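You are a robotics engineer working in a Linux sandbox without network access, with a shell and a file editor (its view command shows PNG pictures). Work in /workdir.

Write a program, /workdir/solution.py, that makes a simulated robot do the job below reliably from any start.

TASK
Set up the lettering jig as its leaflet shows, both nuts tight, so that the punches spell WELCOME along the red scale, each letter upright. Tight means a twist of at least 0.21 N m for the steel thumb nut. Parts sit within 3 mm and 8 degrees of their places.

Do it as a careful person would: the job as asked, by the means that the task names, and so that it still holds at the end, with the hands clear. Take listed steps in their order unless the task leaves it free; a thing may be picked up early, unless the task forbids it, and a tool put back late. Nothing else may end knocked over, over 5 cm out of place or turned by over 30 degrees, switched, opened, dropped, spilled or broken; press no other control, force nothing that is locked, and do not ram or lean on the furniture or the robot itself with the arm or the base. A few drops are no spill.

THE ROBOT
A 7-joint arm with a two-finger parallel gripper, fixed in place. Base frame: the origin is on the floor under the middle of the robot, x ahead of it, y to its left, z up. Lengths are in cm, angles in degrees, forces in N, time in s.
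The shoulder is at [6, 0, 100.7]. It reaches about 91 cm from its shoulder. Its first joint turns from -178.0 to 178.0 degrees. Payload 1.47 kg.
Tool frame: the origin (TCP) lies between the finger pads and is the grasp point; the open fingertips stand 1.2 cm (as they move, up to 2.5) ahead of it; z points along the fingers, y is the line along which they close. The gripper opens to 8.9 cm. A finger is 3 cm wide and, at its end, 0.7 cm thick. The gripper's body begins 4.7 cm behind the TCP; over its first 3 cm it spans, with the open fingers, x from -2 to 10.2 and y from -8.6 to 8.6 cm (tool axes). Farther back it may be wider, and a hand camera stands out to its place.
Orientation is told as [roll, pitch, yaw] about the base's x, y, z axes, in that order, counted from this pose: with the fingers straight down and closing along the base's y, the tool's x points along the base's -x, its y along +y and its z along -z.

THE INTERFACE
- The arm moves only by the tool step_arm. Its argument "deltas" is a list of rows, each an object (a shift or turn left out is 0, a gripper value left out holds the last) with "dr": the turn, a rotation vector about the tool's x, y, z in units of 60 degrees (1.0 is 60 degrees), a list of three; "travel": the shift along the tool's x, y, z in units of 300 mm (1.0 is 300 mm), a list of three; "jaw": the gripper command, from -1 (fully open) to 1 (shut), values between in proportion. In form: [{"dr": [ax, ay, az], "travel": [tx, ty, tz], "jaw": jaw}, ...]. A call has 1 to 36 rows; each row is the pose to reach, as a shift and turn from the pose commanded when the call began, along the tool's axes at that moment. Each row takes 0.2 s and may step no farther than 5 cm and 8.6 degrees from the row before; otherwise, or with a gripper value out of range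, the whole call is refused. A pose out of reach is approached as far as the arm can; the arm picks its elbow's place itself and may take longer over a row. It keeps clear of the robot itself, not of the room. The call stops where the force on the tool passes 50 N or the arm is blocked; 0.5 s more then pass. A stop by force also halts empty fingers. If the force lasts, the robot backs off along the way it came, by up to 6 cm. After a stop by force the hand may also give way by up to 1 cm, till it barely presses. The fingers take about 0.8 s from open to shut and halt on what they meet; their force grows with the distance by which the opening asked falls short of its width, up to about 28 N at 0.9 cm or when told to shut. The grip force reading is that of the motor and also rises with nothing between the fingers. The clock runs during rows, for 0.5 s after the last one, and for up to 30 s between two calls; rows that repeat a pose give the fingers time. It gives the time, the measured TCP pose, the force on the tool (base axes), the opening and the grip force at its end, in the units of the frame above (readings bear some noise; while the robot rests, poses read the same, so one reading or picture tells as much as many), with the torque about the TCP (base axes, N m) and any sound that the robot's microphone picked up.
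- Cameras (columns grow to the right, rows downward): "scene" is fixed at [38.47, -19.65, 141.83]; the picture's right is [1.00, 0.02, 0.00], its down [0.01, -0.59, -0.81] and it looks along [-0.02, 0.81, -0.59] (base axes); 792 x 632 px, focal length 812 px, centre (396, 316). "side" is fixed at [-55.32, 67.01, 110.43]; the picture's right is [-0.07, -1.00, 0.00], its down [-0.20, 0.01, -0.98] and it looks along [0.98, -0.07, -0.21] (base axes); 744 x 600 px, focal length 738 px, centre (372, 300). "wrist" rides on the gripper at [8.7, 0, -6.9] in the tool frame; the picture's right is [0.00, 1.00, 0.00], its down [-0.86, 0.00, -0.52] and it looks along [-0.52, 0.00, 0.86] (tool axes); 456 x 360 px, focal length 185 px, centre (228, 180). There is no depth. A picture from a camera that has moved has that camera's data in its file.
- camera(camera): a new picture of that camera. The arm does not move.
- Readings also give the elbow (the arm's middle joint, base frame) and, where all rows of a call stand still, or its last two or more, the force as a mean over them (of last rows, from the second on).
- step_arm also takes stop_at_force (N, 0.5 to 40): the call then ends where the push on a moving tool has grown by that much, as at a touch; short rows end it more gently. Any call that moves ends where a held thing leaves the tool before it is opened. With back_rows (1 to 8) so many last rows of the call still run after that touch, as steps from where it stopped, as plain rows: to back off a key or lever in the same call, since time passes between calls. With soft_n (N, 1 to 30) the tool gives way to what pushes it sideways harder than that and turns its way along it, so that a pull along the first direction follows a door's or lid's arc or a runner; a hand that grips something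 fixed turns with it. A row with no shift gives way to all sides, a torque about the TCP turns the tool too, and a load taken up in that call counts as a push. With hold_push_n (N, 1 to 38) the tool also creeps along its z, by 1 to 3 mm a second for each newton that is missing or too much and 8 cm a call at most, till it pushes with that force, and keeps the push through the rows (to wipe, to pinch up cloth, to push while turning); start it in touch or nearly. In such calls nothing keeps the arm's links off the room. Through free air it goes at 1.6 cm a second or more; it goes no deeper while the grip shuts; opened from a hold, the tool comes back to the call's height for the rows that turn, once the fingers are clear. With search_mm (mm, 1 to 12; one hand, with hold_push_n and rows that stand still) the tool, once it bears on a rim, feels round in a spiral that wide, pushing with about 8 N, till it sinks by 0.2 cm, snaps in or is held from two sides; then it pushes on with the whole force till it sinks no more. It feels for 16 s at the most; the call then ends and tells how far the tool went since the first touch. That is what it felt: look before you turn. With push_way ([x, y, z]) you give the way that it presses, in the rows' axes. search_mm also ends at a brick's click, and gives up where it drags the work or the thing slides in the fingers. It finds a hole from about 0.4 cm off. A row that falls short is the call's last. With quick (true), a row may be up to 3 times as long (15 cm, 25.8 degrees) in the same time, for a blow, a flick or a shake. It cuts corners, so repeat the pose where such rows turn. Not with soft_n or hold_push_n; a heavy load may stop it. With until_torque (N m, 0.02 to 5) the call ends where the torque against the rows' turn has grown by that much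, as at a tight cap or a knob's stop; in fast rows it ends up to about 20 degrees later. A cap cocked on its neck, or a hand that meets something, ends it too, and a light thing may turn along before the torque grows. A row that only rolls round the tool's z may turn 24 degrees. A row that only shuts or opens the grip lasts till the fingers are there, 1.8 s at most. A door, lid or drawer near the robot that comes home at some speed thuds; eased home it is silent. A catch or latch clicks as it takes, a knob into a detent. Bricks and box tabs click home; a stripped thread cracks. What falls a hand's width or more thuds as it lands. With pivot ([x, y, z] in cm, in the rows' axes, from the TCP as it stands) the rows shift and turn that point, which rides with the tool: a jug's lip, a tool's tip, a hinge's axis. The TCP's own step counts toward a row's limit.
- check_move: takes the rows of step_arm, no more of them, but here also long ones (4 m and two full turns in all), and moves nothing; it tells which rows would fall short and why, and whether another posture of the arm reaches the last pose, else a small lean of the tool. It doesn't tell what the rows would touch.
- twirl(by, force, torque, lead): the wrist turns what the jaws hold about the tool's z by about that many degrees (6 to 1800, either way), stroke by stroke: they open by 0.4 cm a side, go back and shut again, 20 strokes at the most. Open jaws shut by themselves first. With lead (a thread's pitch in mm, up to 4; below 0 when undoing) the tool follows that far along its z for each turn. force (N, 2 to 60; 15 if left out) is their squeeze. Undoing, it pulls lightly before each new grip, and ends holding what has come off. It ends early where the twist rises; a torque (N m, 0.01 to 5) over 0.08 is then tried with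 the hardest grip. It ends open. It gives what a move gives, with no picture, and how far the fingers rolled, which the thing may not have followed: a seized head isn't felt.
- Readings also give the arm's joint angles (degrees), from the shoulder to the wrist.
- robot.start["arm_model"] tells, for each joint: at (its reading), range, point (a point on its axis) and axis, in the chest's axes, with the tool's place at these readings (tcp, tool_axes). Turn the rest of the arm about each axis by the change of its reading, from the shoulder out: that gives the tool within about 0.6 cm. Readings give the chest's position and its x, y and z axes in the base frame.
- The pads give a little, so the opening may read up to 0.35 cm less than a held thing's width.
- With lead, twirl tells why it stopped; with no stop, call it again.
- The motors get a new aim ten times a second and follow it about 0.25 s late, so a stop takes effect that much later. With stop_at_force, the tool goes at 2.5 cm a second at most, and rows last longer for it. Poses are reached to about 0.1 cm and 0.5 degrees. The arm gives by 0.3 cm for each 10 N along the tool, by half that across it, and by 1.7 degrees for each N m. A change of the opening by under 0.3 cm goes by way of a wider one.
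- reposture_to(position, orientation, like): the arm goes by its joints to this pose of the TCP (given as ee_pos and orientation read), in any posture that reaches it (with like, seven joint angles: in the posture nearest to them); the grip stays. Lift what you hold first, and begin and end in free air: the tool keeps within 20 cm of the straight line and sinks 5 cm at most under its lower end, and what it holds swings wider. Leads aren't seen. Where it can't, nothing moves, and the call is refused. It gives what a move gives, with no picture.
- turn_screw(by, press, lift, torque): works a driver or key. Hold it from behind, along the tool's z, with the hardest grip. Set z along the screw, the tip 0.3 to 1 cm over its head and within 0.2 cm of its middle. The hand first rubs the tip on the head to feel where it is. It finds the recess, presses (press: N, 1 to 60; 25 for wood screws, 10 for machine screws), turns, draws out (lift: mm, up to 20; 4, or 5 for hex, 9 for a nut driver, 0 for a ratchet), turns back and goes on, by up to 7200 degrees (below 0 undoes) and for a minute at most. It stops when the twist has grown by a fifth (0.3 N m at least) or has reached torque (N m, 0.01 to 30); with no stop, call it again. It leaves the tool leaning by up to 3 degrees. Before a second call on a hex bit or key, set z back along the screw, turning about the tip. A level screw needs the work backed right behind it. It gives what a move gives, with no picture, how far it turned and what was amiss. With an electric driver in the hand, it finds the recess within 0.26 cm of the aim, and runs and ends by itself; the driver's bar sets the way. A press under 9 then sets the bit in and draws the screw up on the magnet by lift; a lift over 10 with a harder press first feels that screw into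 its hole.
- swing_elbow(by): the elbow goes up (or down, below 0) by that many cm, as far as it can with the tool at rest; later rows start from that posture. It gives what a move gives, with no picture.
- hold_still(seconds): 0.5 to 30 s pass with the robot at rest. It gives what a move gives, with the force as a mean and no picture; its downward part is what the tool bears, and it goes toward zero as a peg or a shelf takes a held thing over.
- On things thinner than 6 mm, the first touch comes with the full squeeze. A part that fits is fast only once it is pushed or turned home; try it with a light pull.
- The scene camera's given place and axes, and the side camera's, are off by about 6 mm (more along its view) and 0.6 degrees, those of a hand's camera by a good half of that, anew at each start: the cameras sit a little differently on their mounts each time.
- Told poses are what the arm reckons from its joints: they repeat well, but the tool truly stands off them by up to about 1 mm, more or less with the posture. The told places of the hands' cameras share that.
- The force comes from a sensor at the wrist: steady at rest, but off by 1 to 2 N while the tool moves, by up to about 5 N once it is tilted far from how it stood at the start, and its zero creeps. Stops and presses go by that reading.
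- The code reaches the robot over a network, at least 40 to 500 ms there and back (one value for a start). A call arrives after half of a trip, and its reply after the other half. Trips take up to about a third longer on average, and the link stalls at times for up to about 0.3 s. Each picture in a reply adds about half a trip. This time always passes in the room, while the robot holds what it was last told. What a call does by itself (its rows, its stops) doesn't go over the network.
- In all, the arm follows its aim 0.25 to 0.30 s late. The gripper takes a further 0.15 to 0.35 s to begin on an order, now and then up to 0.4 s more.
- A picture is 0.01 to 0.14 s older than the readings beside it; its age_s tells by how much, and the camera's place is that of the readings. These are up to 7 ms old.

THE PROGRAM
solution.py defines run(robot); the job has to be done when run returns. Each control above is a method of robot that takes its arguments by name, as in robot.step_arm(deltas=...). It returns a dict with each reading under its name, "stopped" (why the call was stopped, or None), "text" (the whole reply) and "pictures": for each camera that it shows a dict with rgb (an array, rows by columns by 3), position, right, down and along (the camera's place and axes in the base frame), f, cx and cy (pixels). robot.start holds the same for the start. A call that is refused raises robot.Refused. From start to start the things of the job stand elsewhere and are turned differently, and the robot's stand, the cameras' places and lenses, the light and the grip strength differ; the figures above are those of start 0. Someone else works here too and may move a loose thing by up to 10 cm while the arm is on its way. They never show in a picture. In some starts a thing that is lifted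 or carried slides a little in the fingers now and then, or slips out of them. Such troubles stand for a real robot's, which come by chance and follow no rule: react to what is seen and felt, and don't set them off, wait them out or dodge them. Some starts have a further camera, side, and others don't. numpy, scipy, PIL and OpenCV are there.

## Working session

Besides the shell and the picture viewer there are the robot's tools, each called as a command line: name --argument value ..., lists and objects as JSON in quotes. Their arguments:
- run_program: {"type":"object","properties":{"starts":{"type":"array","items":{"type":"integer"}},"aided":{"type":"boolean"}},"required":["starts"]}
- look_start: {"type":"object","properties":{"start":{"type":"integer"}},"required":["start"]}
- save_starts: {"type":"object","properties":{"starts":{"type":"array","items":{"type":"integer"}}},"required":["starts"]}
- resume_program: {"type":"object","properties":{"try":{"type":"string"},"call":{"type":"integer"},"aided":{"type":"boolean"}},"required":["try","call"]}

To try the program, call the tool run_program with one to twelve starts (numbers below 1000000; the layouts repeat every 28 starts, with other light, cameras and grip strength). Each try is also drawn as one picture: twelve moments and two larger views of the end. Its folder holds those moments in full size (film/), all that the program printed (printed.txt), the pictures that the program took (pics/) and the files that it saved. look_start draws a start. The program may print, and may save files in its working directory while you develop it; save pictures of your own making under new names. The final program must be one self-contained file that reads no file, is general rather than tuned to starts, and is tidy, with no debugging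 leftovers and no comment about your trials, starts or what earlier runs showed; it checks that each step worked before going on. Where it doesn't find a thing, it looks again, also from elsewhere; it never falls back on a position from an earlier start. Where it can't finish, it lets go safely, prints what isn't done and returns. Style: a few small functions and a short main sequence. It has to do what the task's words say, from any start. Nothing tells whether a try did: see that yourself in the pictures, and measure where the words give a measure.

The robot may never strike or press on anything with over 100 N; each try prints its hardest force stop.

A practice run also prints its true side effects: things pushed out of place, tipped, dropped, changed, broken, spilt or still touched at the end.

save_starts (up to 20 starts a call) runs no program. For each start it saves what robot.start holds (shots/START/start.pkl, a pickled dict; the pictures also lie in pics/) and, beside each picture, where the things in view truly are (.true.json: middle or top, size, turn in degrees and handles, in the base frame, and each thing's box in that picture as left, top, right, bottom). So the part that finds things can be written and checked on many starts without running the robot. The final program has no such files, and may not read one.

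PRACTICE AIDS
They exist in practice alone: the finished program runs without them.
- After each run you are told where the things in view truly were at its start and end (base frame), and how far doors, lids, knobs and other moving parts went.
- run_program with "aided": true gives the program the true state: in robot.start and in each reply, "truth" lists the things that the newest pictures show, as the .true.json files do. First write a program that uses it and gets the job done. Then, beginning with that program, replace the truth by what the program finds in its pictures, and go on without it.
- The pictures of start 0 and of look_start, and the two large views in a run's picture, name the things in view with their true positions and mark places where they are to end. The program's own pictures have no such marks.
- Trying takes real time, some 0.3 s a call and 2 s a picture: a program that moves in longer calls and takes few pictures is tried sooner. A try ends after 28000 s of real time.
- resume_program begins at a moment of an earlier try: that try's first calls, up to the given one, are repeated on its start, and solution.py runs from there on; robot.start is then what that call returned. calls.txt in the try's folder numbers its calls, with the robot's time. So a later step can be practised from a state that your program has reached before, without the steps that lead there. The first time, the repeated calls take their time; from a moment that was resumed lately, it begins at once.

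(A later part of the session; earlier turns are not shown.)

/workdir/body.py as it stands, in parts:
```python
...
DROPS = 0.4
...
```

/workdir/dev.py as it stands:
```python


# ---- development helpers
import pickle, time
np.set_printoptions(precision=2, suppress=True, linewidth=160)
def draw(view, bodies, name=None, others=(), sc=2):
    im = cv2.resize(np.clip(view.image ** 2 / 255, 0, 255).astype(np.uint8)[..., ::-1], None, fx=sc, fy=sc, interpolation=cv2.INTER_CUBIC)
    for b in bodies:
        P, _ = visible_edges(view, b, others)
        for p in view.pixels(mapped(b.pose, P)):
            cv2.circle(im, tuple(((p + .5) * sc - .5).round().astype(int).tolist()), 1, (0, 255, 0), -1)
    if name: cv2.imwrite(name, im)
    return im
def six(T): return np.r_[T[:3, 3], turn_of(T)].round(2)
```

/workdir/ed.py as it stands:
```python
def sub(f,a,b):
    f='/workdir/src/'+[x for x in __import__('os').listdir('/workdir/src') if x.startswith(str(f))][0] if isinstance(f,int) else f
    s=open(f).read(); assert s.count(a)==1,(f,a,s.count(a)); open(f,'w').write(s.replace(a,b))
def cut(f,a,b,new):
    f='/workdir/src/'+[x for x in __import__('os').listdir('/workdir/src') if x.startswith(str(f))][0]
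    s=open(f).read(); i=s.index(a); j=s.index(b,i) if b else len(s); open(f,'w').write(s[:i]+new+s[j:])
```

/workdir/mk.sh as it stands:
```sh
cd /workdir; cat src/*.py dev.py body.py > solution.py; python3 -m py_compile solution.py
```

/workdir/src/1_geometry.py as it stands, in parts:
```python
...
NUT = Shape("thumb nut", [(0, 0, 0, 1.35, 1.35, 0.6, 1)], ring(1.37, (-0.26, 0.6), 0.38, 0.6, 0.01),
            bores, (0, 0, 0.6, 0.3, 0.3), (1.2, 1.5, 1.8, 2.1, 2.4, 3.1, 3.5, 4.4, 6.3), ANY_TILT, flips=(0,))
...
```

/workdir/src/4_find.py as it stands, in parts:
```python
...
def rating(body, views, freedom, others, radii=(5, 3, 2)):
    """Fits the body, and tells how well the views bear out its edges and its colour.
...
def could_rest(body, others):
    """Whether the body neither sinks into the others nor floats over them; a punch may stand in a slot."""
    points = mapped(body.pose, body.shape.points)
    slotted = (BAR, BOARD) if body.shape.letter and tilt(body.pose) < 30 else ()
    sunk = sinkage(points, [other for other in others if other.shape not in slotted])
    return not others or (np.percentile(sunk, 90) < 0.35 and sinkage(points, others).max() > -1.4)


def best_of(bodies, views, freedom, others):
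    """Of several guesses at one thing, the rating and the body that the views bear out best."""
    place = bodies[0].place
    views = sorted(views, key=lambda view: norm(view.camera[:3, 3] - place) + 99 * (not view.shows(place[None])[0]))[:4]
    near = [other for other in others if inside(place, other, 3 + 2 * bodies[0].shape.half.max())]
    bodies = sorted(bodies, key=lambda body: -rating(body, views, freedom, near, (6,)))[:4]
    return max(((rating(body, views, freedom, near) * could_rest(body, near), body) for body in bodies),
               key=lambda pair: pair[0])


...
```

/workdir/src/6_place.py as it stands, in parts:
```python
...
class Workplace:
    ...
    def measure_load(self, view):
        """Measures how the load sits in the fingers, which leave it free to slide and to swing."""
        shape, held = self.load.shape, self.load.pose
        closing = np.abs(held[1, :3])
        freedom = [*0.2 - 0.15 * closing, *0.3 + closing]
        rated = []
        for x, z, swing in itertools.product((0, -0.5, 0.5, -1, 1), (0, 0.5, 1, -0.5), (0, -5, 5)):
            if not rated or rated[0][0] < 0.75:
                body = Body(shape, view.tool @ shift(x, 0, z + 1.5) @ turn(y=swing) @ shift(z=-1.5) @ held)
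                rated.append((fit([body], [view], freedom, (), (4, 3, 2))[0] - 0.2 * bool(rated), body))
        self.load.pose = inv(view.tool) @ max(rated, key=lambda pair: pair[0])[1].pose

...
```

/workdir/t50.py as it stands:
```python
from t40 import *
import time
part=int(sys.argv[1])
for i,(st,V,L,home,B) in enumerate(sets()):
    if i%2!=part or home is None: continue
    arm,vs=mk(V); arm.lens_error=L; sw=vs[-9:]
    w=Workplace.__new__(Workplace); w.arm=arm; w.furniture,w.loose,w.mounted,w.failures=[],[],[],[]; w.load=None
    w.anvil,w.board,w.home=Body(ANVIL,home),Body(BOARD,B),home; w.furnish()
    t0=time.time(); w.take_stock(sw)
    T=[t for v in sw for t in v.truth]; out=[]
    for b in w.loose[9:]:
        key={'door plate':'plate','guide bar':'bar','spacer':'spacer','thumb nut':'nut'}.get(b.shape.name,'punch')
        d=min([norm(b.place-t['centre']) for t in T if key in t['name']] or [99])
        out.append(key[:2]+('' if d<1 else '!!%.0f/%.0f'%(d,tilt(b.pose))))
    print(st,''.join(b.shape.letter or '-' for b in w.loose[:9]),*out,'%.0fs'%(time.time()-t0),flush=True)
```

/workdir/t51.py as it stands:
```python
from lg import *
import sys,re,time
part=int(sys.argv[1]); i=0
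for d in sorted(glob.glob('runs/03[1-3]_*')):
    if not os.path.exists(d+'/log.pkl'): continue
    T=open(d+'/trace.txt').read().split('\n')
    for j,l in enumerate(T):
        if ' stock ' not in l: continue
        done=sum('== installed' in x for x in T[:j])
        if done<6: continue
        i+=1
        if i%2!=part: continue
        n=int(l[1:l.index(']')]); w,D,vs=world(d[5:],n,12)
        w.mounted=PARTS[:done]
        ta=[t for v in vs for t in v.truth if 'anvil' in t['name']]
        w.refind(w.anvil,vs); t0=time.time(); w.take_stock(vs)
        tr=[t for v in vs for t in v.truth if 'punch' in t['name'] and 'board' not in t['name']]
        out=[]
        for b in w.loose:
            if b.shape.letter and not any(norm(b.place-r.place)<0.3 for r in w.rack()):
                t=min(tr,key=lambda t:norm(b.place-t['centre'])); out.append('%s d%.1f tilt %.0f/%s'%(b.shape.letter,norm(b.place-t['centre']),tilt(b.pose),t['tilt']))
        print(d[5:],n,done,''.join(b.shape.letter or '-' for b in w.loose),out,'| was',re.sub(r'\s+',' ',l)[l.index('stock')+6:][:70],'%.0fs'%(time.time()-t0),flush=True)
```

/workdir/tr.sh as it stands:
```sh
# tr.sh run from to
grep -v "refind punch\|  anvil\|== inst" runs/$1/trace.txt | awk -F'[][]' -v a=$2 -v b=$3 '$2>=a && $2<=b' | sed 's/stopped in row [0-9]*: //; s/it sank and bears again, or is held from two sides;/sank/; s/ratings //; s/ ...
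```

run_program --starts '[91,106,84]' --aided true

```text
start 91: the program ran to its end; ended at 582 s after 240 calls; force stops 0; side effects: none; picture: runs/037_start91/film.png
truly, at the start (base frame, cm): blank door plate middle [43.6, 41.3, 75.9], turned -45.0 degrees; blue guide bar middle [37.3, 41.5, 75.2], turned 135.0 degrees; black spacer middle [55.2, 32.3, 75.5], turned 124.0 degrees; black spacer middle [59.8, 30.1, 75.5], turned 160.0 degrees; green letter punch middle [49.5, 54.6, 78.4], turned -45.0 degrees; red letter punch middle [52.6, 51.4, 78.4], turned -45.0 degrees; red letter punch middle [55.8, 48.3, 78.4], turned -45.0 degrees; yellow letter punch middle [58.9, 45.2, 78.4], turned -45.0 degrees; purple letter punch middle [62.0, 42.1, 78.4], turned -45.0 degrees; orange letter punch middle [68.2, 35.9, 78.4], turned -45.0 degrees; blue letter punch middle [71.3, 32.7, 78.4], turned -45.0 degrees; steel thumb nut middle [49.7, 25.6, 74.6], turned -158.0 degrees; steel thumb nut middle [67.5, 29.6, 75.4], turned -7.0 degrees
truly, at the end (base frame, cm): blank door plate middle [43.6, 41.3, 75.9], turned -45.0 degrees; blue guide bar middle [37.2, 41.5, 75.2], turned 135.0 degrees; black spacer middle [55.2, 32.3, 75.5], turned 124.0 degrees; black spacer middle [59.8, 30.1, 75.5], turned 160.0 degrees; green letter punch middle [49.5, 54.5, 78.4], turned -46.0 degrees; red letter punch middle [52.6, 51.4, 78.4], turned -45.0 degrees; red letter punch middle [55.8, 48.3, 78.4], turned -45.0 degrees; yellow letter punch middle [58.9, 45.2, 78.4], turned -45.0 degrees; purple letter punch middle [62.0, 42.1, 78.4], turned -45.0 degrees; orange letter punch middle [68.2, 35.9, 78.4], turned -45.0 degrees; blue letter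 punch middle [71.3, 32.7, 78.4], turned -45.0 degrees; steel thumb nut middle [32.8, 55.1, 74.6], turned 91.0 degrees; steel thumb nut middle [43.0, 54.2, 75.4], turned 97.0 degrees; white letter punch middle [46.4, 57.7, 78.4], turned -45.0 degrees; jig anvil middle [31.8, 68.2, 77.3], turned -44.0 degrees; punch board middle [53.9, 40.3, 75.5], turned -45.0 degrees

start 106: the program ran to its end; ended at 376 s after 150 calls; force stops 0; side effects: none; picture: runs/037_start106/film.png
truly, at the start (base frame, cm): blank door plate middle [36.3, 40.6, 75.9], turned -45.0 degrees; blue guide bar middle [43.7, 47.0, 76.2], turned -45.0 degrees; black spacer middle [49.3, 31.6, 75.5], turned 79.0 degrees; black spacer middle [59.9, 26.7, 75.5], turned -45.0 degrees; green letter punch middle [42.3, 53.9, 78.4], turned -45.0 degrees; red letter punch middle [45.4, 50.8, 78.4], turned -45.0 degrees; red letter punch middle [48.5, 47.7, 78.4], turned -45.0 degrees; yellow letter punch middle [51.6, 44.6, 78.4], turned -45.0 degrees; purple letter punch middle [54.7, 41.5, 78.4], turned -45.0 degrees; orange letter punch middle [60.9, 35.2, 78.4], turned -45.0 degrees; blue letter punch middle [64.1, 32.1, 78.4], turned -45.0 degrees; steel thumb nut middle [47.0, 24.4, 75.0], turned -151.0 degrees; steel thumb nut middle [53.3, 24.9, 75.4], turned 124.0 degrees; punch board middle [46.7, 39.6, 75.5], turned -45.0 degrees; pink letter punch middle [57.8, 38.3, 78.4], turned -45.0 degrees
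truly, at the end (base frame, cm): blank door plate middle [36.3, 40.6, 75.9], turned -45.0 degrees; blue guide bar middle [43.7, 47.0, 76.2], turned -45.0 degrees; black spacer middle [49.3, 31.6, 75.5], turned 79.0 degrees; black spacer middle [59.9, 26.7, 75.5], turned -45.0 degrees; green letter punch middle [42.3, 53.9, 78.4], turned -45.0 degrees; red letter punch middle [45.4, 50.8, 78.4], turned -45.0 degrees; red letter punch middle [48.5, 47.7, 78.4], turned -45.0 degrees; yellow letter punch middle [51.6, 44.6, 78.4], turned -45.0 degrees; purple letter punch middle [54.7, 41.5, 78.4], turned -45.0 degrees; orange letter punch middle [60.9, 35.2, 78.4], turned -45.0 degrees; blue letter punch middle [64.1, 32.1, 78.4], turned -45.0 degrees; steel thumb nut middle [25.2, 52.9, 74.6], turned 137.0 degrees; steel thumb nut middle [55.7, 23.4, 76.1], turned -5.0 degrees; pink letter punch middle [57.8, 38.3, 78.4], turned -45.0 degrees; punch board middle [46.7, 39.6, 75.5], turned -45.0 degrees; bag of polishing chalk middle [68.8, 45.2, 74.7]
[149] Trouble the part slipped out of the fingers

start 84: the program ran to its end; ended at 485 s after 194 calls; force stops 0; side effects: none; picture: runs/037_start84/film.png
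truly, at the start (base frame, cm): blank door plate middle [37.2, 48.0, 75.9], turned -44.0 degrees; blue guide bar middle [45.0, 47.8, 76.6], turned -49.0 degrees; black spacer middle [48.8, 31.7, 75.1], turned -61.0 degrees; black spacer middle [57.3, 38.0, 75.5], turned 139.0 degrees; green letter punch middle [42.9, 61.4, 78.4], turned -44.0 degrees; red letter punch middle [46.0, 58.4, 78.4], turned -44.0 degrees; red letter punch middle [49.2, 55.3, 78.4], turned -44.0 degrees; yellow letter punch middle [52.4, 52.3, 78.4], turned -44.0 degrees; purple letter punch middle [55.5, 49.2, 78.4], turned -44.0 degrees; orange letter punch middle [61.9, 43.1, 78.4], turned -44.0 degrees; blue letter punch middle [65.0, 40.1, 78.4], turned -44.0 degrees; steel thumb nut middle [51.9, 34.7, 75.4], turned -44.0 degrees; steel thumb nut middle [33.5, 42.8, 74.6], turned 46.0 degrees
truly, at the end (base frame, cm): blank door plate middle [37.2, 48.0, 75.9], turned -44.0 degrees; blue guide bar middle [45.0, 47.8, 76.6], turned -49.0 degrees; black spacer middle [48.8, 31.6, 75.1], turned -63.0 degrees; black spacer middle [57.3, 38.0, 75.5], turned 139.0 degrees; green letter punch middle [42.9, 61.4, 78.4], turned -44.0 degrees; red letter punch middle [46.0, 58.4, 78.4], turned -44.0 degrees; red letter punch middle [49.2, 55.3, 78.4], turned -44.0 degrees; yellow letter punch middle [52.4, 52.3, 78.4], turned -44.0 degrees; purple letter punch middle [55.5, 49.2, 78.4], turned -44.0 degrees; orange letter punch middle [61.9, 43.1, 78.4], turned -44.0 degrees; blue letter punch middle [65.0, 40.1, 78.4], turned -44.0 degrees; steel thumb nut middle [51.9, 35.7, 75.4], turned -29.0 degrees; steel thumb nut middle [33.5, 63.8, 75.2], turned -134.0 degrees; white letter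 punch middle [39.7, 64.5, 78.4], turned -44.0 degrees; jig anvil middle [24.7, 75.0, 77.3], turned -45.0 degrees; punch board middle [47.5, 47.2, 75.5], turned -44.0 degrees
[193] Trouble the part slipped out of the fingers
```

```bash
cd /workdir; for s in 91 106 84; do echo == $s; sh tr.sh 037_start$s 38 1300 150 | sed "s/'foot_top_z.*//; s/'centre': //"; done
```

```text
== 91
[43] inspect thumb nut True [17.3 2. 1. ] 0.8 0.8 1 err[0.06 -0.03 -0.02] tilt 0/0 
[44] NUT believed tilt 0 {'name': 'steel thumb nut', [67.5, 29.6, 75.4], 'size': [2.9, 2.9, 1.3], 'yaw': -7.0, 'tilt': 0, 
[44] grip thumb nut cost 8.93 direct False open 4.1 lean 45 wrist 58 spare 11.5 hold [-0.67 0. 2.39]
[48] closed gap 2.83 off [0.08 0 -0.05] F [-1. 0.8 2.5] hover []
[51] load [0.06 -0.02 -0.1 -0.01 0.12 0. ] err[-0.03 0.05 -0.05] tilt 90/90
[55] set aside [-8. 1. 1.7]
[61] inspect thumb nut True [-7.9 0.5 1.6] 0.0 0.89 118 err[-0.06 -0.02 -0.1 ] tilt 90/90 
[62] NUT believed tilt 90 {'name': 'steel thumb nut', [48.7, 46.3, 76.1], 'size': [2.9, 2.9, 1.3], 'yaw': 58.0, 'tilt': 90, 
[62] grip thumb nut cost -0.70 direct False open 3.6 lean 0 wrist 10 spare 9.5 hold [0. 0. 2.02]
[66] closed gap 1.33 off [-0.01 -0.05 0.02] F [0.3 0. 0.3] hover []
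[69] load [-1.1 -0.89 0.03 0. -0.04 5. ] err[-0.83 -0.95 -0.85] tilt 60/120
[73] set aside [-24. -5. 0.9]
[79] inspect thumb nut True [-22.1 -4.8 0.4] 0.05 0.81 79 err[-0.02 0.11 0.01] tilt 12/12 in anvil [13.14 -8.74 -0.07 14.99 6.88 -144.01]
[80] NUT believed tilt 12 {'name': 'steel thumb nut', [34.9, 52.4, 74.8], 'size': [2.9, 2.9, 1.3], 'yaw': 3.0, 'tilt': 12, 
[80] grip thumb nut cost 9.88 direct False open 4.1 lean 53 wrist -117 spare 1.9 hold [-0.88 0. 2.52]
[84] closed gap 2.73 off [0 0. -0.09] F [-0.2 0.5 0.1] hover []
[88] load [0.1 0.02 -0.15 0.01 -0.06 0 ] err[-0.02 0.08 -0.04] tilt 90/86
[92] set aside [-10. 1. 1.7]
[98] inspect thumb nut True [-10.1 1.1 1.6] 0.24 0.86 118 err[-0.07 -0.03 -0.1 ] tilt 90/90 
[99] NUT believed tilt 90 {'name': 'steel thumb nut', [47.6, 48.3, 76.1], 'size': [2.9, 2.9, 1.3], 'yaw': -116.0, 'tilt': 90, 
[99] grip thumb nut cost -0.70 direct False open 3.6 lean 0 wrist 14 spare 8.7 hold [0. 0 2.16]
[103] closed gap 1.29 off [-0.01 0 0.01] F [0.2 0. 0. ] hover []
[106] load [-0.1 0.08 0 0 0 0. ] err[-0.11 -0.09 -0.08] tilt 60/120
[110] set aside [-16. 1. 1.7]
[116] inspect thumb nut True [-17. 2. 1.] 0.0 0.82 79 err[-0.01 0. -0.01] tilt 180/180 
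[117] NUT believed tilt 180 {'name': 'steel thumb nut', [43.3, 53.8, 75.4], 'size': [2.9, 2.9, 1.3], 'yaw': -136.0, 'tilt': 180, 
[118] NUT believed tilt 180 {'name': 'steel thumb nut', [43.3, 53.8, 75.4], 'size': [2.9, 2.9, 1.3], 'yaw': -136.0, 'tilt': 180, 
[118] grip thumb nut cost 9.32 direct False open 4.1 lean 45 wrist -53 spare 15.6 hold [-0.67 0. 2.39]
[122] closed gap 2.83 off [0.08 -0.01 -0.08] F [0.6 -0.1 2.3] hover []
[125] load [0.02 0. -0.01 0.02 0.08 0 ] err[0.1 0.07 -0.02] tilt 90/90
[129] set aside [-16. 1. 1.7]
[135] inspect thumb nut True [-15.9 0.8 1.6] 0.39 0.85 118 err[-0.02 0 -0.11] tilt 90/90 
[136] NUT believed tilt 90 {'name': 'steel thumb nut', [43.2, 52.1, 76.1], 'size': [2.9, 2.9, 1.3], 'yaw': 66.0, 'tilt': 90, 
[136] grip thumb nut cost -0.70 direct False open 3.6 lean 0 wrist 13 spare 8.4 hold [0. 0. 2.21]
[140] closed gap 1.29 off [0 0.01 -0.1 ] F [1.5 -0.1 2.3] hover []
[143] load [-0.57 -1.03 -0.01 -0.01 -0.06 -5. ] err[-0.08 -0.65 -1.05] tilt 60/60
[147] set aside [-16. 1. 1.7]
[159] inspect thumb nut True [-17.5 2.2 1. ] 0.0 0.92 80 err[0.06 0.03 -0.01] tilt 0/0 
[160] NUT believed tilt 0 {'name': 'steel thumb nut', [43.0, 54.2, 75.4], 'size': [2.9, 2.9, 1.3], 'yaw': 97.0, 'tilt': 0, 
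[166] inspect thumb nut True [7.4 -13.4 0.2] 0.61 0.61 1 err[-0.01 0.05 -0.01] tilt 0/0 
[167] NUT believed tilt 0 {'name': 'steel thumb nut', [49.7, 25.6, 74.6], 'size': [2.9, 2.9, 1.3], 'yaw': -158.0, 'tilt': 0, 
[167] grip thumb nut cost 8.96 direct False open 4.1 lean 45 wrist 76 spare 22.8 hold [-0.67 0 2.39]
[171] closed gap 2.83 off [0.08 0.03 -0.07] F [1.1 0.5 1.8] hover []
[174] load [0.02 0.03 -0.72 0.01 0.02 0 ] err[-0.45 0.4 0.04] tilt 90/90
[178] set aside [-8. 1. 1.7]
[184] inspect thumb nut True [-7.5 1.3 1.6] 0.44 0.92 118 err[0. 0.05 -0.09] tilt 90/90 
[185] NUT believed tilt 90 {'name': 'steel thumb nut', [49.5, 46.5, 76.1], 'size': [2.9, 2.9, 1.3], 'yaw': -122.0, 'tilt': 90, 
[185] grip thumb nut cost -0.70 direct False open 3.6 lean 0 wrist 10 spare 8.7 hold [0. 0. 2.02]
[189] closed gap 1.33 off [-0.03 0. 0. ] F [0.2 0.1 0.1] hover []
[192] load [-0.02 -0.08 0.02 0.01 -0.02 0 ] err[0.07 -0.1 -0.14] tilt 60/120
[196] set aside [-24. -5. 0.9]
[202] inspect thumb nut True [-25.1 -4.5 0.2] 0.09 0.78 79 err[-0.04 0.1 -0.01] tilt 180/180 in anvil [10.24 -8.92 -0.3 152.01 -96.41 0 ]
[203] NUT believed tilt 180 {'name': 'steel thumb nut', [33.0, 54.7, 74.6], 'size': [2.9, 2.9, 1.3], 'yaw': 179.0, 'tilt': 180, 
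[204] NUT believed tilt 180 {'name': 'steel thumb nut', [33.0, 54.7, 74.6], 'size': [2.9, 2.9, 1.3], 'yaw': 179.0, 'tilt': 180, 
[204] grip thumb nut cost 8.95 direct False open 4.1 lean 45 wrist -68 spare 15.4 hold [-0.67 0. 2.39]
[208] closed gap 2.73 off [0.09 -0.05 -0.13] F [-0.6 -0.2 2.5] hover []
[211] load [0.27 0.02 -0.3 0. -0.06 0. ] err[-0.19 0.15 -0.02] tilt 90/90
[215] set aside [-10. 1. 1.7]
[221] inspect thumb nut True [-9.8 1.4 1.6] 0.35 0.88 118 err[0.05 -0.01 -0.11] tilt 90/90 
[222] NUT believed tilt 90 {'name': 'steel thumb nut', [47.9, 48.2, 76.1], 'size': [2.9, 2.9, 1.3], 'yaw': 55.0, 'tilt': 90, 
[222] grip thumb nut cost -0.70 direct False open 3.6 lean 0 wrist 7 spare 8.5 hold [0. 0. 2.02]
[226] closed gap 1.33 off [0.01 0.03 0.03] F [0.2 -0.2 -0.2] hover []
[229] load [0.02 -0.04 -0.02 0.01 0.01 0. ] err[0.09 -0.06 -0.14] tilt 60/60
[233] set aside [-24. -5. 0.9]
[239] inspect thumb nut True [-25.5 -4.4 0.2] 0.04 0.76 79 err[-0.06 0.13 -0.01] tilt 0/0 in anvil [9.79 -8.76 -0.3 0 0. -100.6 ]
[240] NUT believed tilt 0 {'name': 'steel thumb nut', [32.8, 55.1, 74.6], 'size': [2.9, 2.9, 1.3], 'yaw': 91.0, 'tilt': 0, 
[240] real 665 pictures 90 MB 226
== 106
[43] inspect thumb nut True [10.9 -10.5 0.5] 0.69 0.69 1 err[0.13 0.05 -0.05] tilt 34/29 
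[44] NUT believed tilt 34 {'name': 'steel thumb nut', [47.0, 24.4, 75.0], 'size': [2.9, 2.9, 1.3], 'yaw': -151.0, 'tilt': 29, 
[44] grip thumb nut cost 8.46 direct False open 4.1 lean 16 wrist 30 spare 21.7 hold [0.55 0. 2.27]
[48] closed gap 2.82 off [0. 0.05 0.01] F [-0.7 0.5 0. ] hover []
[51] load [-1.03 0 -0.34 0.02 -0.14 0. ] err[-0.02 0.2 -0.97] tilt 90/86
[55] set aside [-24. -7. 0.9]
[61] inspect thumb nut True [-23.8 -6.9 0.8] 0.32 0.63 2185 err[0.18 0.14 -0.11] tilt 90/90 
[62] NUT believed tilt 90 {'name': 'steel thumb nut', [24.9, 51.4, 75.3], 'size': [2.9, 2.9, 1.3], 'yaw': 31.0, 'tilt': 90, 
[62] grip thumb nut cost -0.68 direct False open 3.6 lean 0 wrist -40 spare 17.5 hold [0. 0 2.02]
[66] closed gap 1.31 off [0 -0.01 0.03] F [-0.2 0.1 0.1] hover []
[69] load [-0.02 0.07 0.02 0 -0.03 0. ] err[0.11 -0.1 0.02] tilt 60/120
[73] set aside [-24. -7. 0.9]
[79] inspect thumb nut True [-24.5 -6. 0.2] 0.08 0.75 79 err[0.18 0.06 -0.02] tilt 180/180 
[80] NUT believed tilt 180 {'name': 'steel thumb nut', [25.0, 52.6, 74.6], 'size': [2.9, 2.9, 1.3], 'yaw': -88.0, 'tilt': 180, 
[81] NUT believed tilt 180 {'name': 'steel thumb nut', [25.0, 52.6, 74.6], 'size': [2.9, 2.9, 1.3], 'yaw': -88.0, 'tilt': 180, 
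[81] grip thumb nut cost 8.96 direct False open 4.1 lean 45 wrist 75 spare 18.1 hold [-0.67 0 2.39]
[85] closed gap 2.75 off [-0.02 0.04 -0.12] F [0.9 -0.1 2.3] hover []
[88] load [0.06 -0.02 -0.01 0 0.07 0 ] err[0.02 -0.02 -0.02] tilt 90/89
[92] set aside [10. -7. 1.7]
[98] inspect thumb nut True [9.9 -6.9 1.6] 0.11 0.87 118 err[0.11 0.05 -0.1 ] tilt 90/90 
[99] NUT believed tilt 90 {'name': 'steel thumb nut', [48.9, 27.7, 76.1], 'size': [2.9, 2.9, 1.3], 'yaw': 74.0, 'tilt': 90, 
[99] grip thumb nut cost -0.44 direct False open 3.6 lean 0 wrist -140 spare 21.2 hold [0. 0. 2.02]
[104] closed gap 1.31 off [-0.02 0.01 0.01] F [-0.5 0. -0.2] hover []
[107] load [0.06 -0.02 0.02 0.01 -0.02 0. ] err[0.02 -0.06 -0.14] tilt 60/60
[111] set aside [-24. -7. 0.9]
[117] inspect thumb nut True [-24.7 -5.6 0.2] 0.03 0.74 79 err[0.16 0.16 -0.02] tilt 0/0 
[118] NUT believed tilt 0 {'name': 'steel thumb nut', [25.2, 52.9, 74.6], 'size': [2.9, 2.9, 1.3], 'yaw': 137.0, 'tilt': 0, 
[124] inspect thumb nut True [15.1 -5.7 1. ] 0.76 0.76 1 err[0.18 0.03 0.02] tilt 0/0 
[125] NUT believed tilt 0 {'name': 'steel thumb nut', [53.3, 24.9, 75.4], 'size': [2.9, 2.9, 1.3], 'yaw': 124.0, 'tilt': 0, 
[125] grip thumb nut cost 8.90 direct False open 4.1 lean 45 wrist -34 spare 1.0 hold [0.67 0. 2.39]
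[129] closed gap 2.85 off [-0.06 0.06 -0.03] F [0.4 -0.8 1.6] hover []
[132] load [-0.32 -0.01 -0.4 0 -0.05 0. ] err[0.21 0.39 -0.28] tilt 90/90
[136] set aside [18. -5. 1.7]
[142] inspect thumb nut True [18. -5.2 1.5] 0.08 0.82 118 err[0.12 -0.07 -0.17] tilt 90/90 
[143] NUT believed tilt 90 {'name': 'steel thumb nut', [55.8, 23.3, 76.1], 'size': [2.9, 2.9, 1.3], 'yaw': -15.0, 'tilt': 90, 
[143] grip thumb nut cost -0.68 direct False open 3.6 lean 0 wrist -39 spare 17.4 hold [0. 0. 2.02]
[147] closed gap 1.31 off [0. -0.02 -0.04] F [-0.4 0.6 0.2] hover []
[149] STOP the held thing left the tool; the commanded pose is now the measured one [56.14, 23.41, 81.96] [0.0, 0.0, -0.2]
[149] >>> Trouble the part slipped out of the fingers
[150] real 427 pictures 57 MB 226
== 84
[43] inspect thumb nut True [11.8 -6. 1. ] 0.86 0.86 1 err[-0.03 0.1 -0.02] tilt 0/0 
[44] NUT believed tilt 0 {'name': 'steel thumb nut', [51.9, 34.7, 75.4], 'size': [2.9, 2.9, 1.3], 'yaw': -44.0, 'tilt': 0, 
[44] grip thumb nut cost 8.95 direct False open 4.1 lean 45 wrist 69 spare 18.7 hold [-0.67 0. 2.39]
[48] closed gap 2.63 off [0.09 -0.06 -0.05] F [-0.2 0.3 2.7] hover []
[51] load [0.04 -0.03 -0.11 -0.01 0.11 0 ] err[-0.02 0.03 0.04] tilt 90/90
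[55] set aside [-16. -1. 1.7]
[61] inspect thumb nut True [-16. -1. 1.7] 0.25 0.92 118 err[-0.07 0.02 -0.06] tilt 90/90 
[62] NUT believed tilt 90 {'name': 'steel thumb nut', [35.3, 57.6, 76.1], 'size': [2.9, 2.9, 1.3], 'yaw': 72.0, 'tilt': 90, 
[62] grip thumb nut cost 0.30 direct False open 1.8 lean 0 wrist 8 spare 7.8 hold [0. 0 2.17]
[66] closed gap 1.33 off [0.05 0.13 -0.09] F [1.4 -0.4 2.9] hover []
[69] load [0.02 0.08 0.02 0. -0.02 0. ] err[-0.04 -0.01 -0.03] tilt 60/120
[73] set aside [10. -7. 1.7]
[79] inspect thumb nut True [10.1 -5.5 1. ] 0.0 0.81 196 err[-0.12 0.04 -0.02] tilt 180/180 
[80] NUT believed tilt 180 {'name': 'steel thumb nut', [51.2, 36.3, 75.4], 'size': [2.9, 2.9, 1.3], 'yaw': 17.0, 'tilt': 180, 
[81] NUT believed tilt 180 {'name': 'steel thumb nut', [51.2, 36.3, 75.4], 'size': [2.9, 2.9, 1.3], 'yaw': 17.0, 'tilt': 180, 
[81] grip thumb nut cost 8.97 direct False open 4.1 lean 45 wrist 80 spare 14.7 hold [-0.67 0 2.39]
[85] closed gap 2.74 off [0.04 0.01 -0.1 ] F [1.7 0.5 2.2] hover []
[88] load [0.03 -0.01 -0.1 -0.01 0.21 0. ] err[-0.05 -0.03 -0.01] tilt 90/90
[92] set aside [-16. -1. 1.7]
[98] inspect thumb nut True [-16.1 -1.1 1.7] 0.43 0.94 118 err[-0.04 0.01 -0.05] tilt 90/90 
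[99] NUT believed tilt 90 {'name': 'steel thumb nut', [35.2, 57.6, 76.1], 'size': [2.9, 2.9, 1.3], 'yaw': 72.0, 'tilt': 90, 
[99] grip thumb nut cost 0.30 direct False open 1.8 lean 0 wrist 8 spare 7.8 hold [0. 0 2.17]
[103] closed gap 1.29 off [0.03 0.05 -0.1 ] F [1.1 -0.5 2.7] hover []
[106] load [-0.92 -0.59 0.05 -0.01 0.01 0 ] err[-0.9 0.47 -0.53] tilt 60/60
[110] set aside [10. -7. 1.7]
[122] inspect thumb nut True [11.1 -5.3 1. ] 0.0 0.82 119 err[0.04 0.07 -0.02] tilt 0/0 
[123] NUT believed tilt 0 {'name': 'steel thumb nut', [51.8, 35.7, 75.4], 'size': [2.9, 2.9, 1.3], 'yaw': -29.0, 'tilt': 0, 
[129] inspect thumb nut True [-7. -12.9 0.2] 0.72 0.72 1 err[0.01 0.03 -0.05] tilt 0/0 
[130] NUT believed tilt 0 {'name': 'steel thumb nut', [33.5, 42.8, 74.6], 'size': [2.9, 2.9, 1.3], 'yaw': 46.0, 'tilt': 0, 
[130] grip thumb nut cost 8.98 direct False open 4.1 lean 45 wrist 82 spare 20.8 hold [-0.67 0. 2.39]
[134] closed gap 2.85 off [0.04 -0.07 -0.14] F [-0.3 -2.1 5.6] hover []
[137] load [-0.03 0 -0.14 0. 0. 0 ] err[-0.07 0.01 0.07] tilt 90/90
[141] set aside [-16. 1. 1.7]
[147] inspect thumb nut True [-15.8 0.6 1.6] 0.12 0.9 118 err[0 -0.05 -0.09] tilt 90/90 
[148] NUT believed tilt 90 {'name': 'steel thumb nut', [36.5, 58.7, 76.1], 'size': [2.9, 2.9, 1.3], 'yaw': 72.0, 'tilt': 90, 
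[148] grip thumb nut cost 0.30 direct False open 1.8 lean 0 wrist 8 spare 6.3 hold [0. 0. 2.21]
[152] closed gap 1.29 off [0.02 0.1 -0.06] F [1.8 -0.3 2.6] hover []
[155] load [-0.03 0.09 0.01 0. 0 0 ] err[-0.08 -0.06 -0.03] tilt 60/120
[159] set aside [-20. 1. 1.7]
[165] inspect thumb nut True [-21.5 1.2 0.9] 0.0 0.63 1951 err[0.02 0.07 -0.03] tilt 149/150 in anvil [14.3 -2.74 0.43 -17.1 148.52 1.23]
[166] NUT believed tilt 149 {'name': 'steel thumb nut', [32.8, 63.0, 75.3], 'size': [2.9, 2.9, 1.3], 'yaw': 85.0, 'tilt': 150, 
[166] grip thumb nut cost 1.40 direct True open 4.1 lean 2 wrist 81 spare 2.7 hold [0.18 0. 2.21]
[170] closed gap 2.77 off [-0.03 -0.04 -0.03] F [0. 0.3 0.3] hover [0.72]
[174] REPOSE [62.5, -15.1, 3.5, 124.2, 1.1, 50.7, -1.1] None
[177] load [0.2 0. -0.21 0 0.06 0 ] err[-0.07 0.2 -0.1 ] tilt 60/120
[181] set aside [-20. 1. 1.7]
[187] inspect thumb nut True [-21.4 2.2 1. ] 0.0 0.62 2029 err[-0.03 0.08 0.11] tilt 133/145 in anvil [14.41 -1.77 0.57 -35.21 128.18 -2.56]
[188] NUT believed tilt 133 {'name': 'steel thumb nut', [33.6, 63.6, 75.3], 'size': [2.9, 2.9, 1.3], 'yaw': -117.0, 'tilt': 145, 
[188] grip thumb nut cost 1.72 direct True open 4.1 lean 10 wrist 83 spare 1.4 hold [0.21 0. 2.24]
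[192] closed gap 2.66 off [-0.01 0.08 -0.24] F [0.1 1. 3.2] hover [0.75]
[193] >>> Trouble the part slipped out of the fingers
[194] real 563 pictures 72 MB 226
```

```bash
cd /workdir && cat > p1.py <<'E'
from ed import *
sub(4,"key=lambda body: -rating(body, views, freedom, near, (6,)))[:4]","key=lambda body: -rating(body, views, freedom, near, (6,)) * (1 + could_rest(body, near)))")
sub(4,"could_rest(body, near), body) for body in bodies),","could_rest(body, near), body) for body in bodies[:4]),")
sub(6,'''        closing = np.abs(held[1, :3])
''','''        closing = np.abs(held[1, :3])
        if shape is NUT and closing[2] > 0.9:
            return
''')
sub(6,'''free to slide and to swing."""''','''free to slide and to swing.

        A nut that is held by its faces shows too little for that.
        """''')
E
python3 p1.py; (OMP_NUM_THREADS=1 python3 t51.py 0 > o0.txt 2>&1 &  OMP_NUM_THREADS=1 python3 t51.py 1 > o1.txt 2>&1; wait); cat o0.txt o1.txt | sort | cut -c1-110 | grep -v "start24"; (OMP_NUM_THREADS=1 python3 t50.py 0 > o0.txt 2>&1 &  OMP_NUM_THREADS=1 python3 t50.py 1 > o1.txt 2>&1; wait); cat o0.txt o1.txt | grep -v "OW pl ba .. .. .. .. [0-9]*s"
```

```text
031_start14 318 9 -C-E-M-O- [] | was -C-E-M-O- [] 1s
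031_start4 392 10 ---E-M---O ['O d0.2 tilt 1/0'] | was ---E-M--- [('h O', -18.3, 4.3, 3.9, 1)] 4s
031_start6 273 6 -CEELM-O-W ['W d0.1 tilt 0/0'] | was -CEELM-O- [('h W', -17.4, 0.3, 4.0, 0)] 5s
031_start8 335 10 ---E-M-O- [] | was ---E-M-O- [] 1s
032_start61 406 10 ---E-M-O- [] | was ---E-M-O- [] 1s
033_start102 817 12 ---------E ['E d0.5 tilt 3/3'] | was --------- [('h E', -30.3, -3.3, 1.9, 86)] 5s
033_start102 847 12 --------- [] | was --------- [('h E', -35.5, -5.4, 1.7, 92)] 5s
033_start102 883 12 ---------E ['E d2.3 tilt 4/0'] | was --------- [] 5s
033_start102 907 12 --------- [] | was --------- [('h E', -35.4, -5.4, 1.8, 90)] 5s
033_start102 937 12 --------- [] | was --------- [] 5s
033_start84 584 12 ---------E ['E d0.0 tilt 81/82'] | was --------- [('h E', -21.5, 1.7, 1.5, 81)] 5s
033_start84 704 12 ---------E ['E d0.1 tilt 101/100'] | was --------- [('h E', -22.0, 5.2, 0.9, 102)] 5s
033_start84 734 12 ---------E ['E d0.1 tilt 102/100'] | was --------- [('h E', -22.0, 5.2, 0.9, 102)] 5s
033_start84 764 12 ---------E ['E d0.1 tilt 100/100'] | was --------- [('h E', -22.0, 5.2, 0.8, 100)] 4s
033_start84 794 12 ---------E ['E d0.1 tilt 101/100'] | was --------- [('h E', -22.0, 5.2, 0.8, 101)] 4s
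91 -------OW pl!!1/8 ba!!1/17 sp!!1/1 sp!!1/1 nu!!1/3 nu!!23/35 pu!!1/4 pu!!2/2 pu!!1/5 38s
```

```bash
cd /workdir && sed -i 's/^DROPS = .*/DROPS = 0.25/' body.py && sh mk.sh && cp -r src src_038
```

```text
(no output)
```

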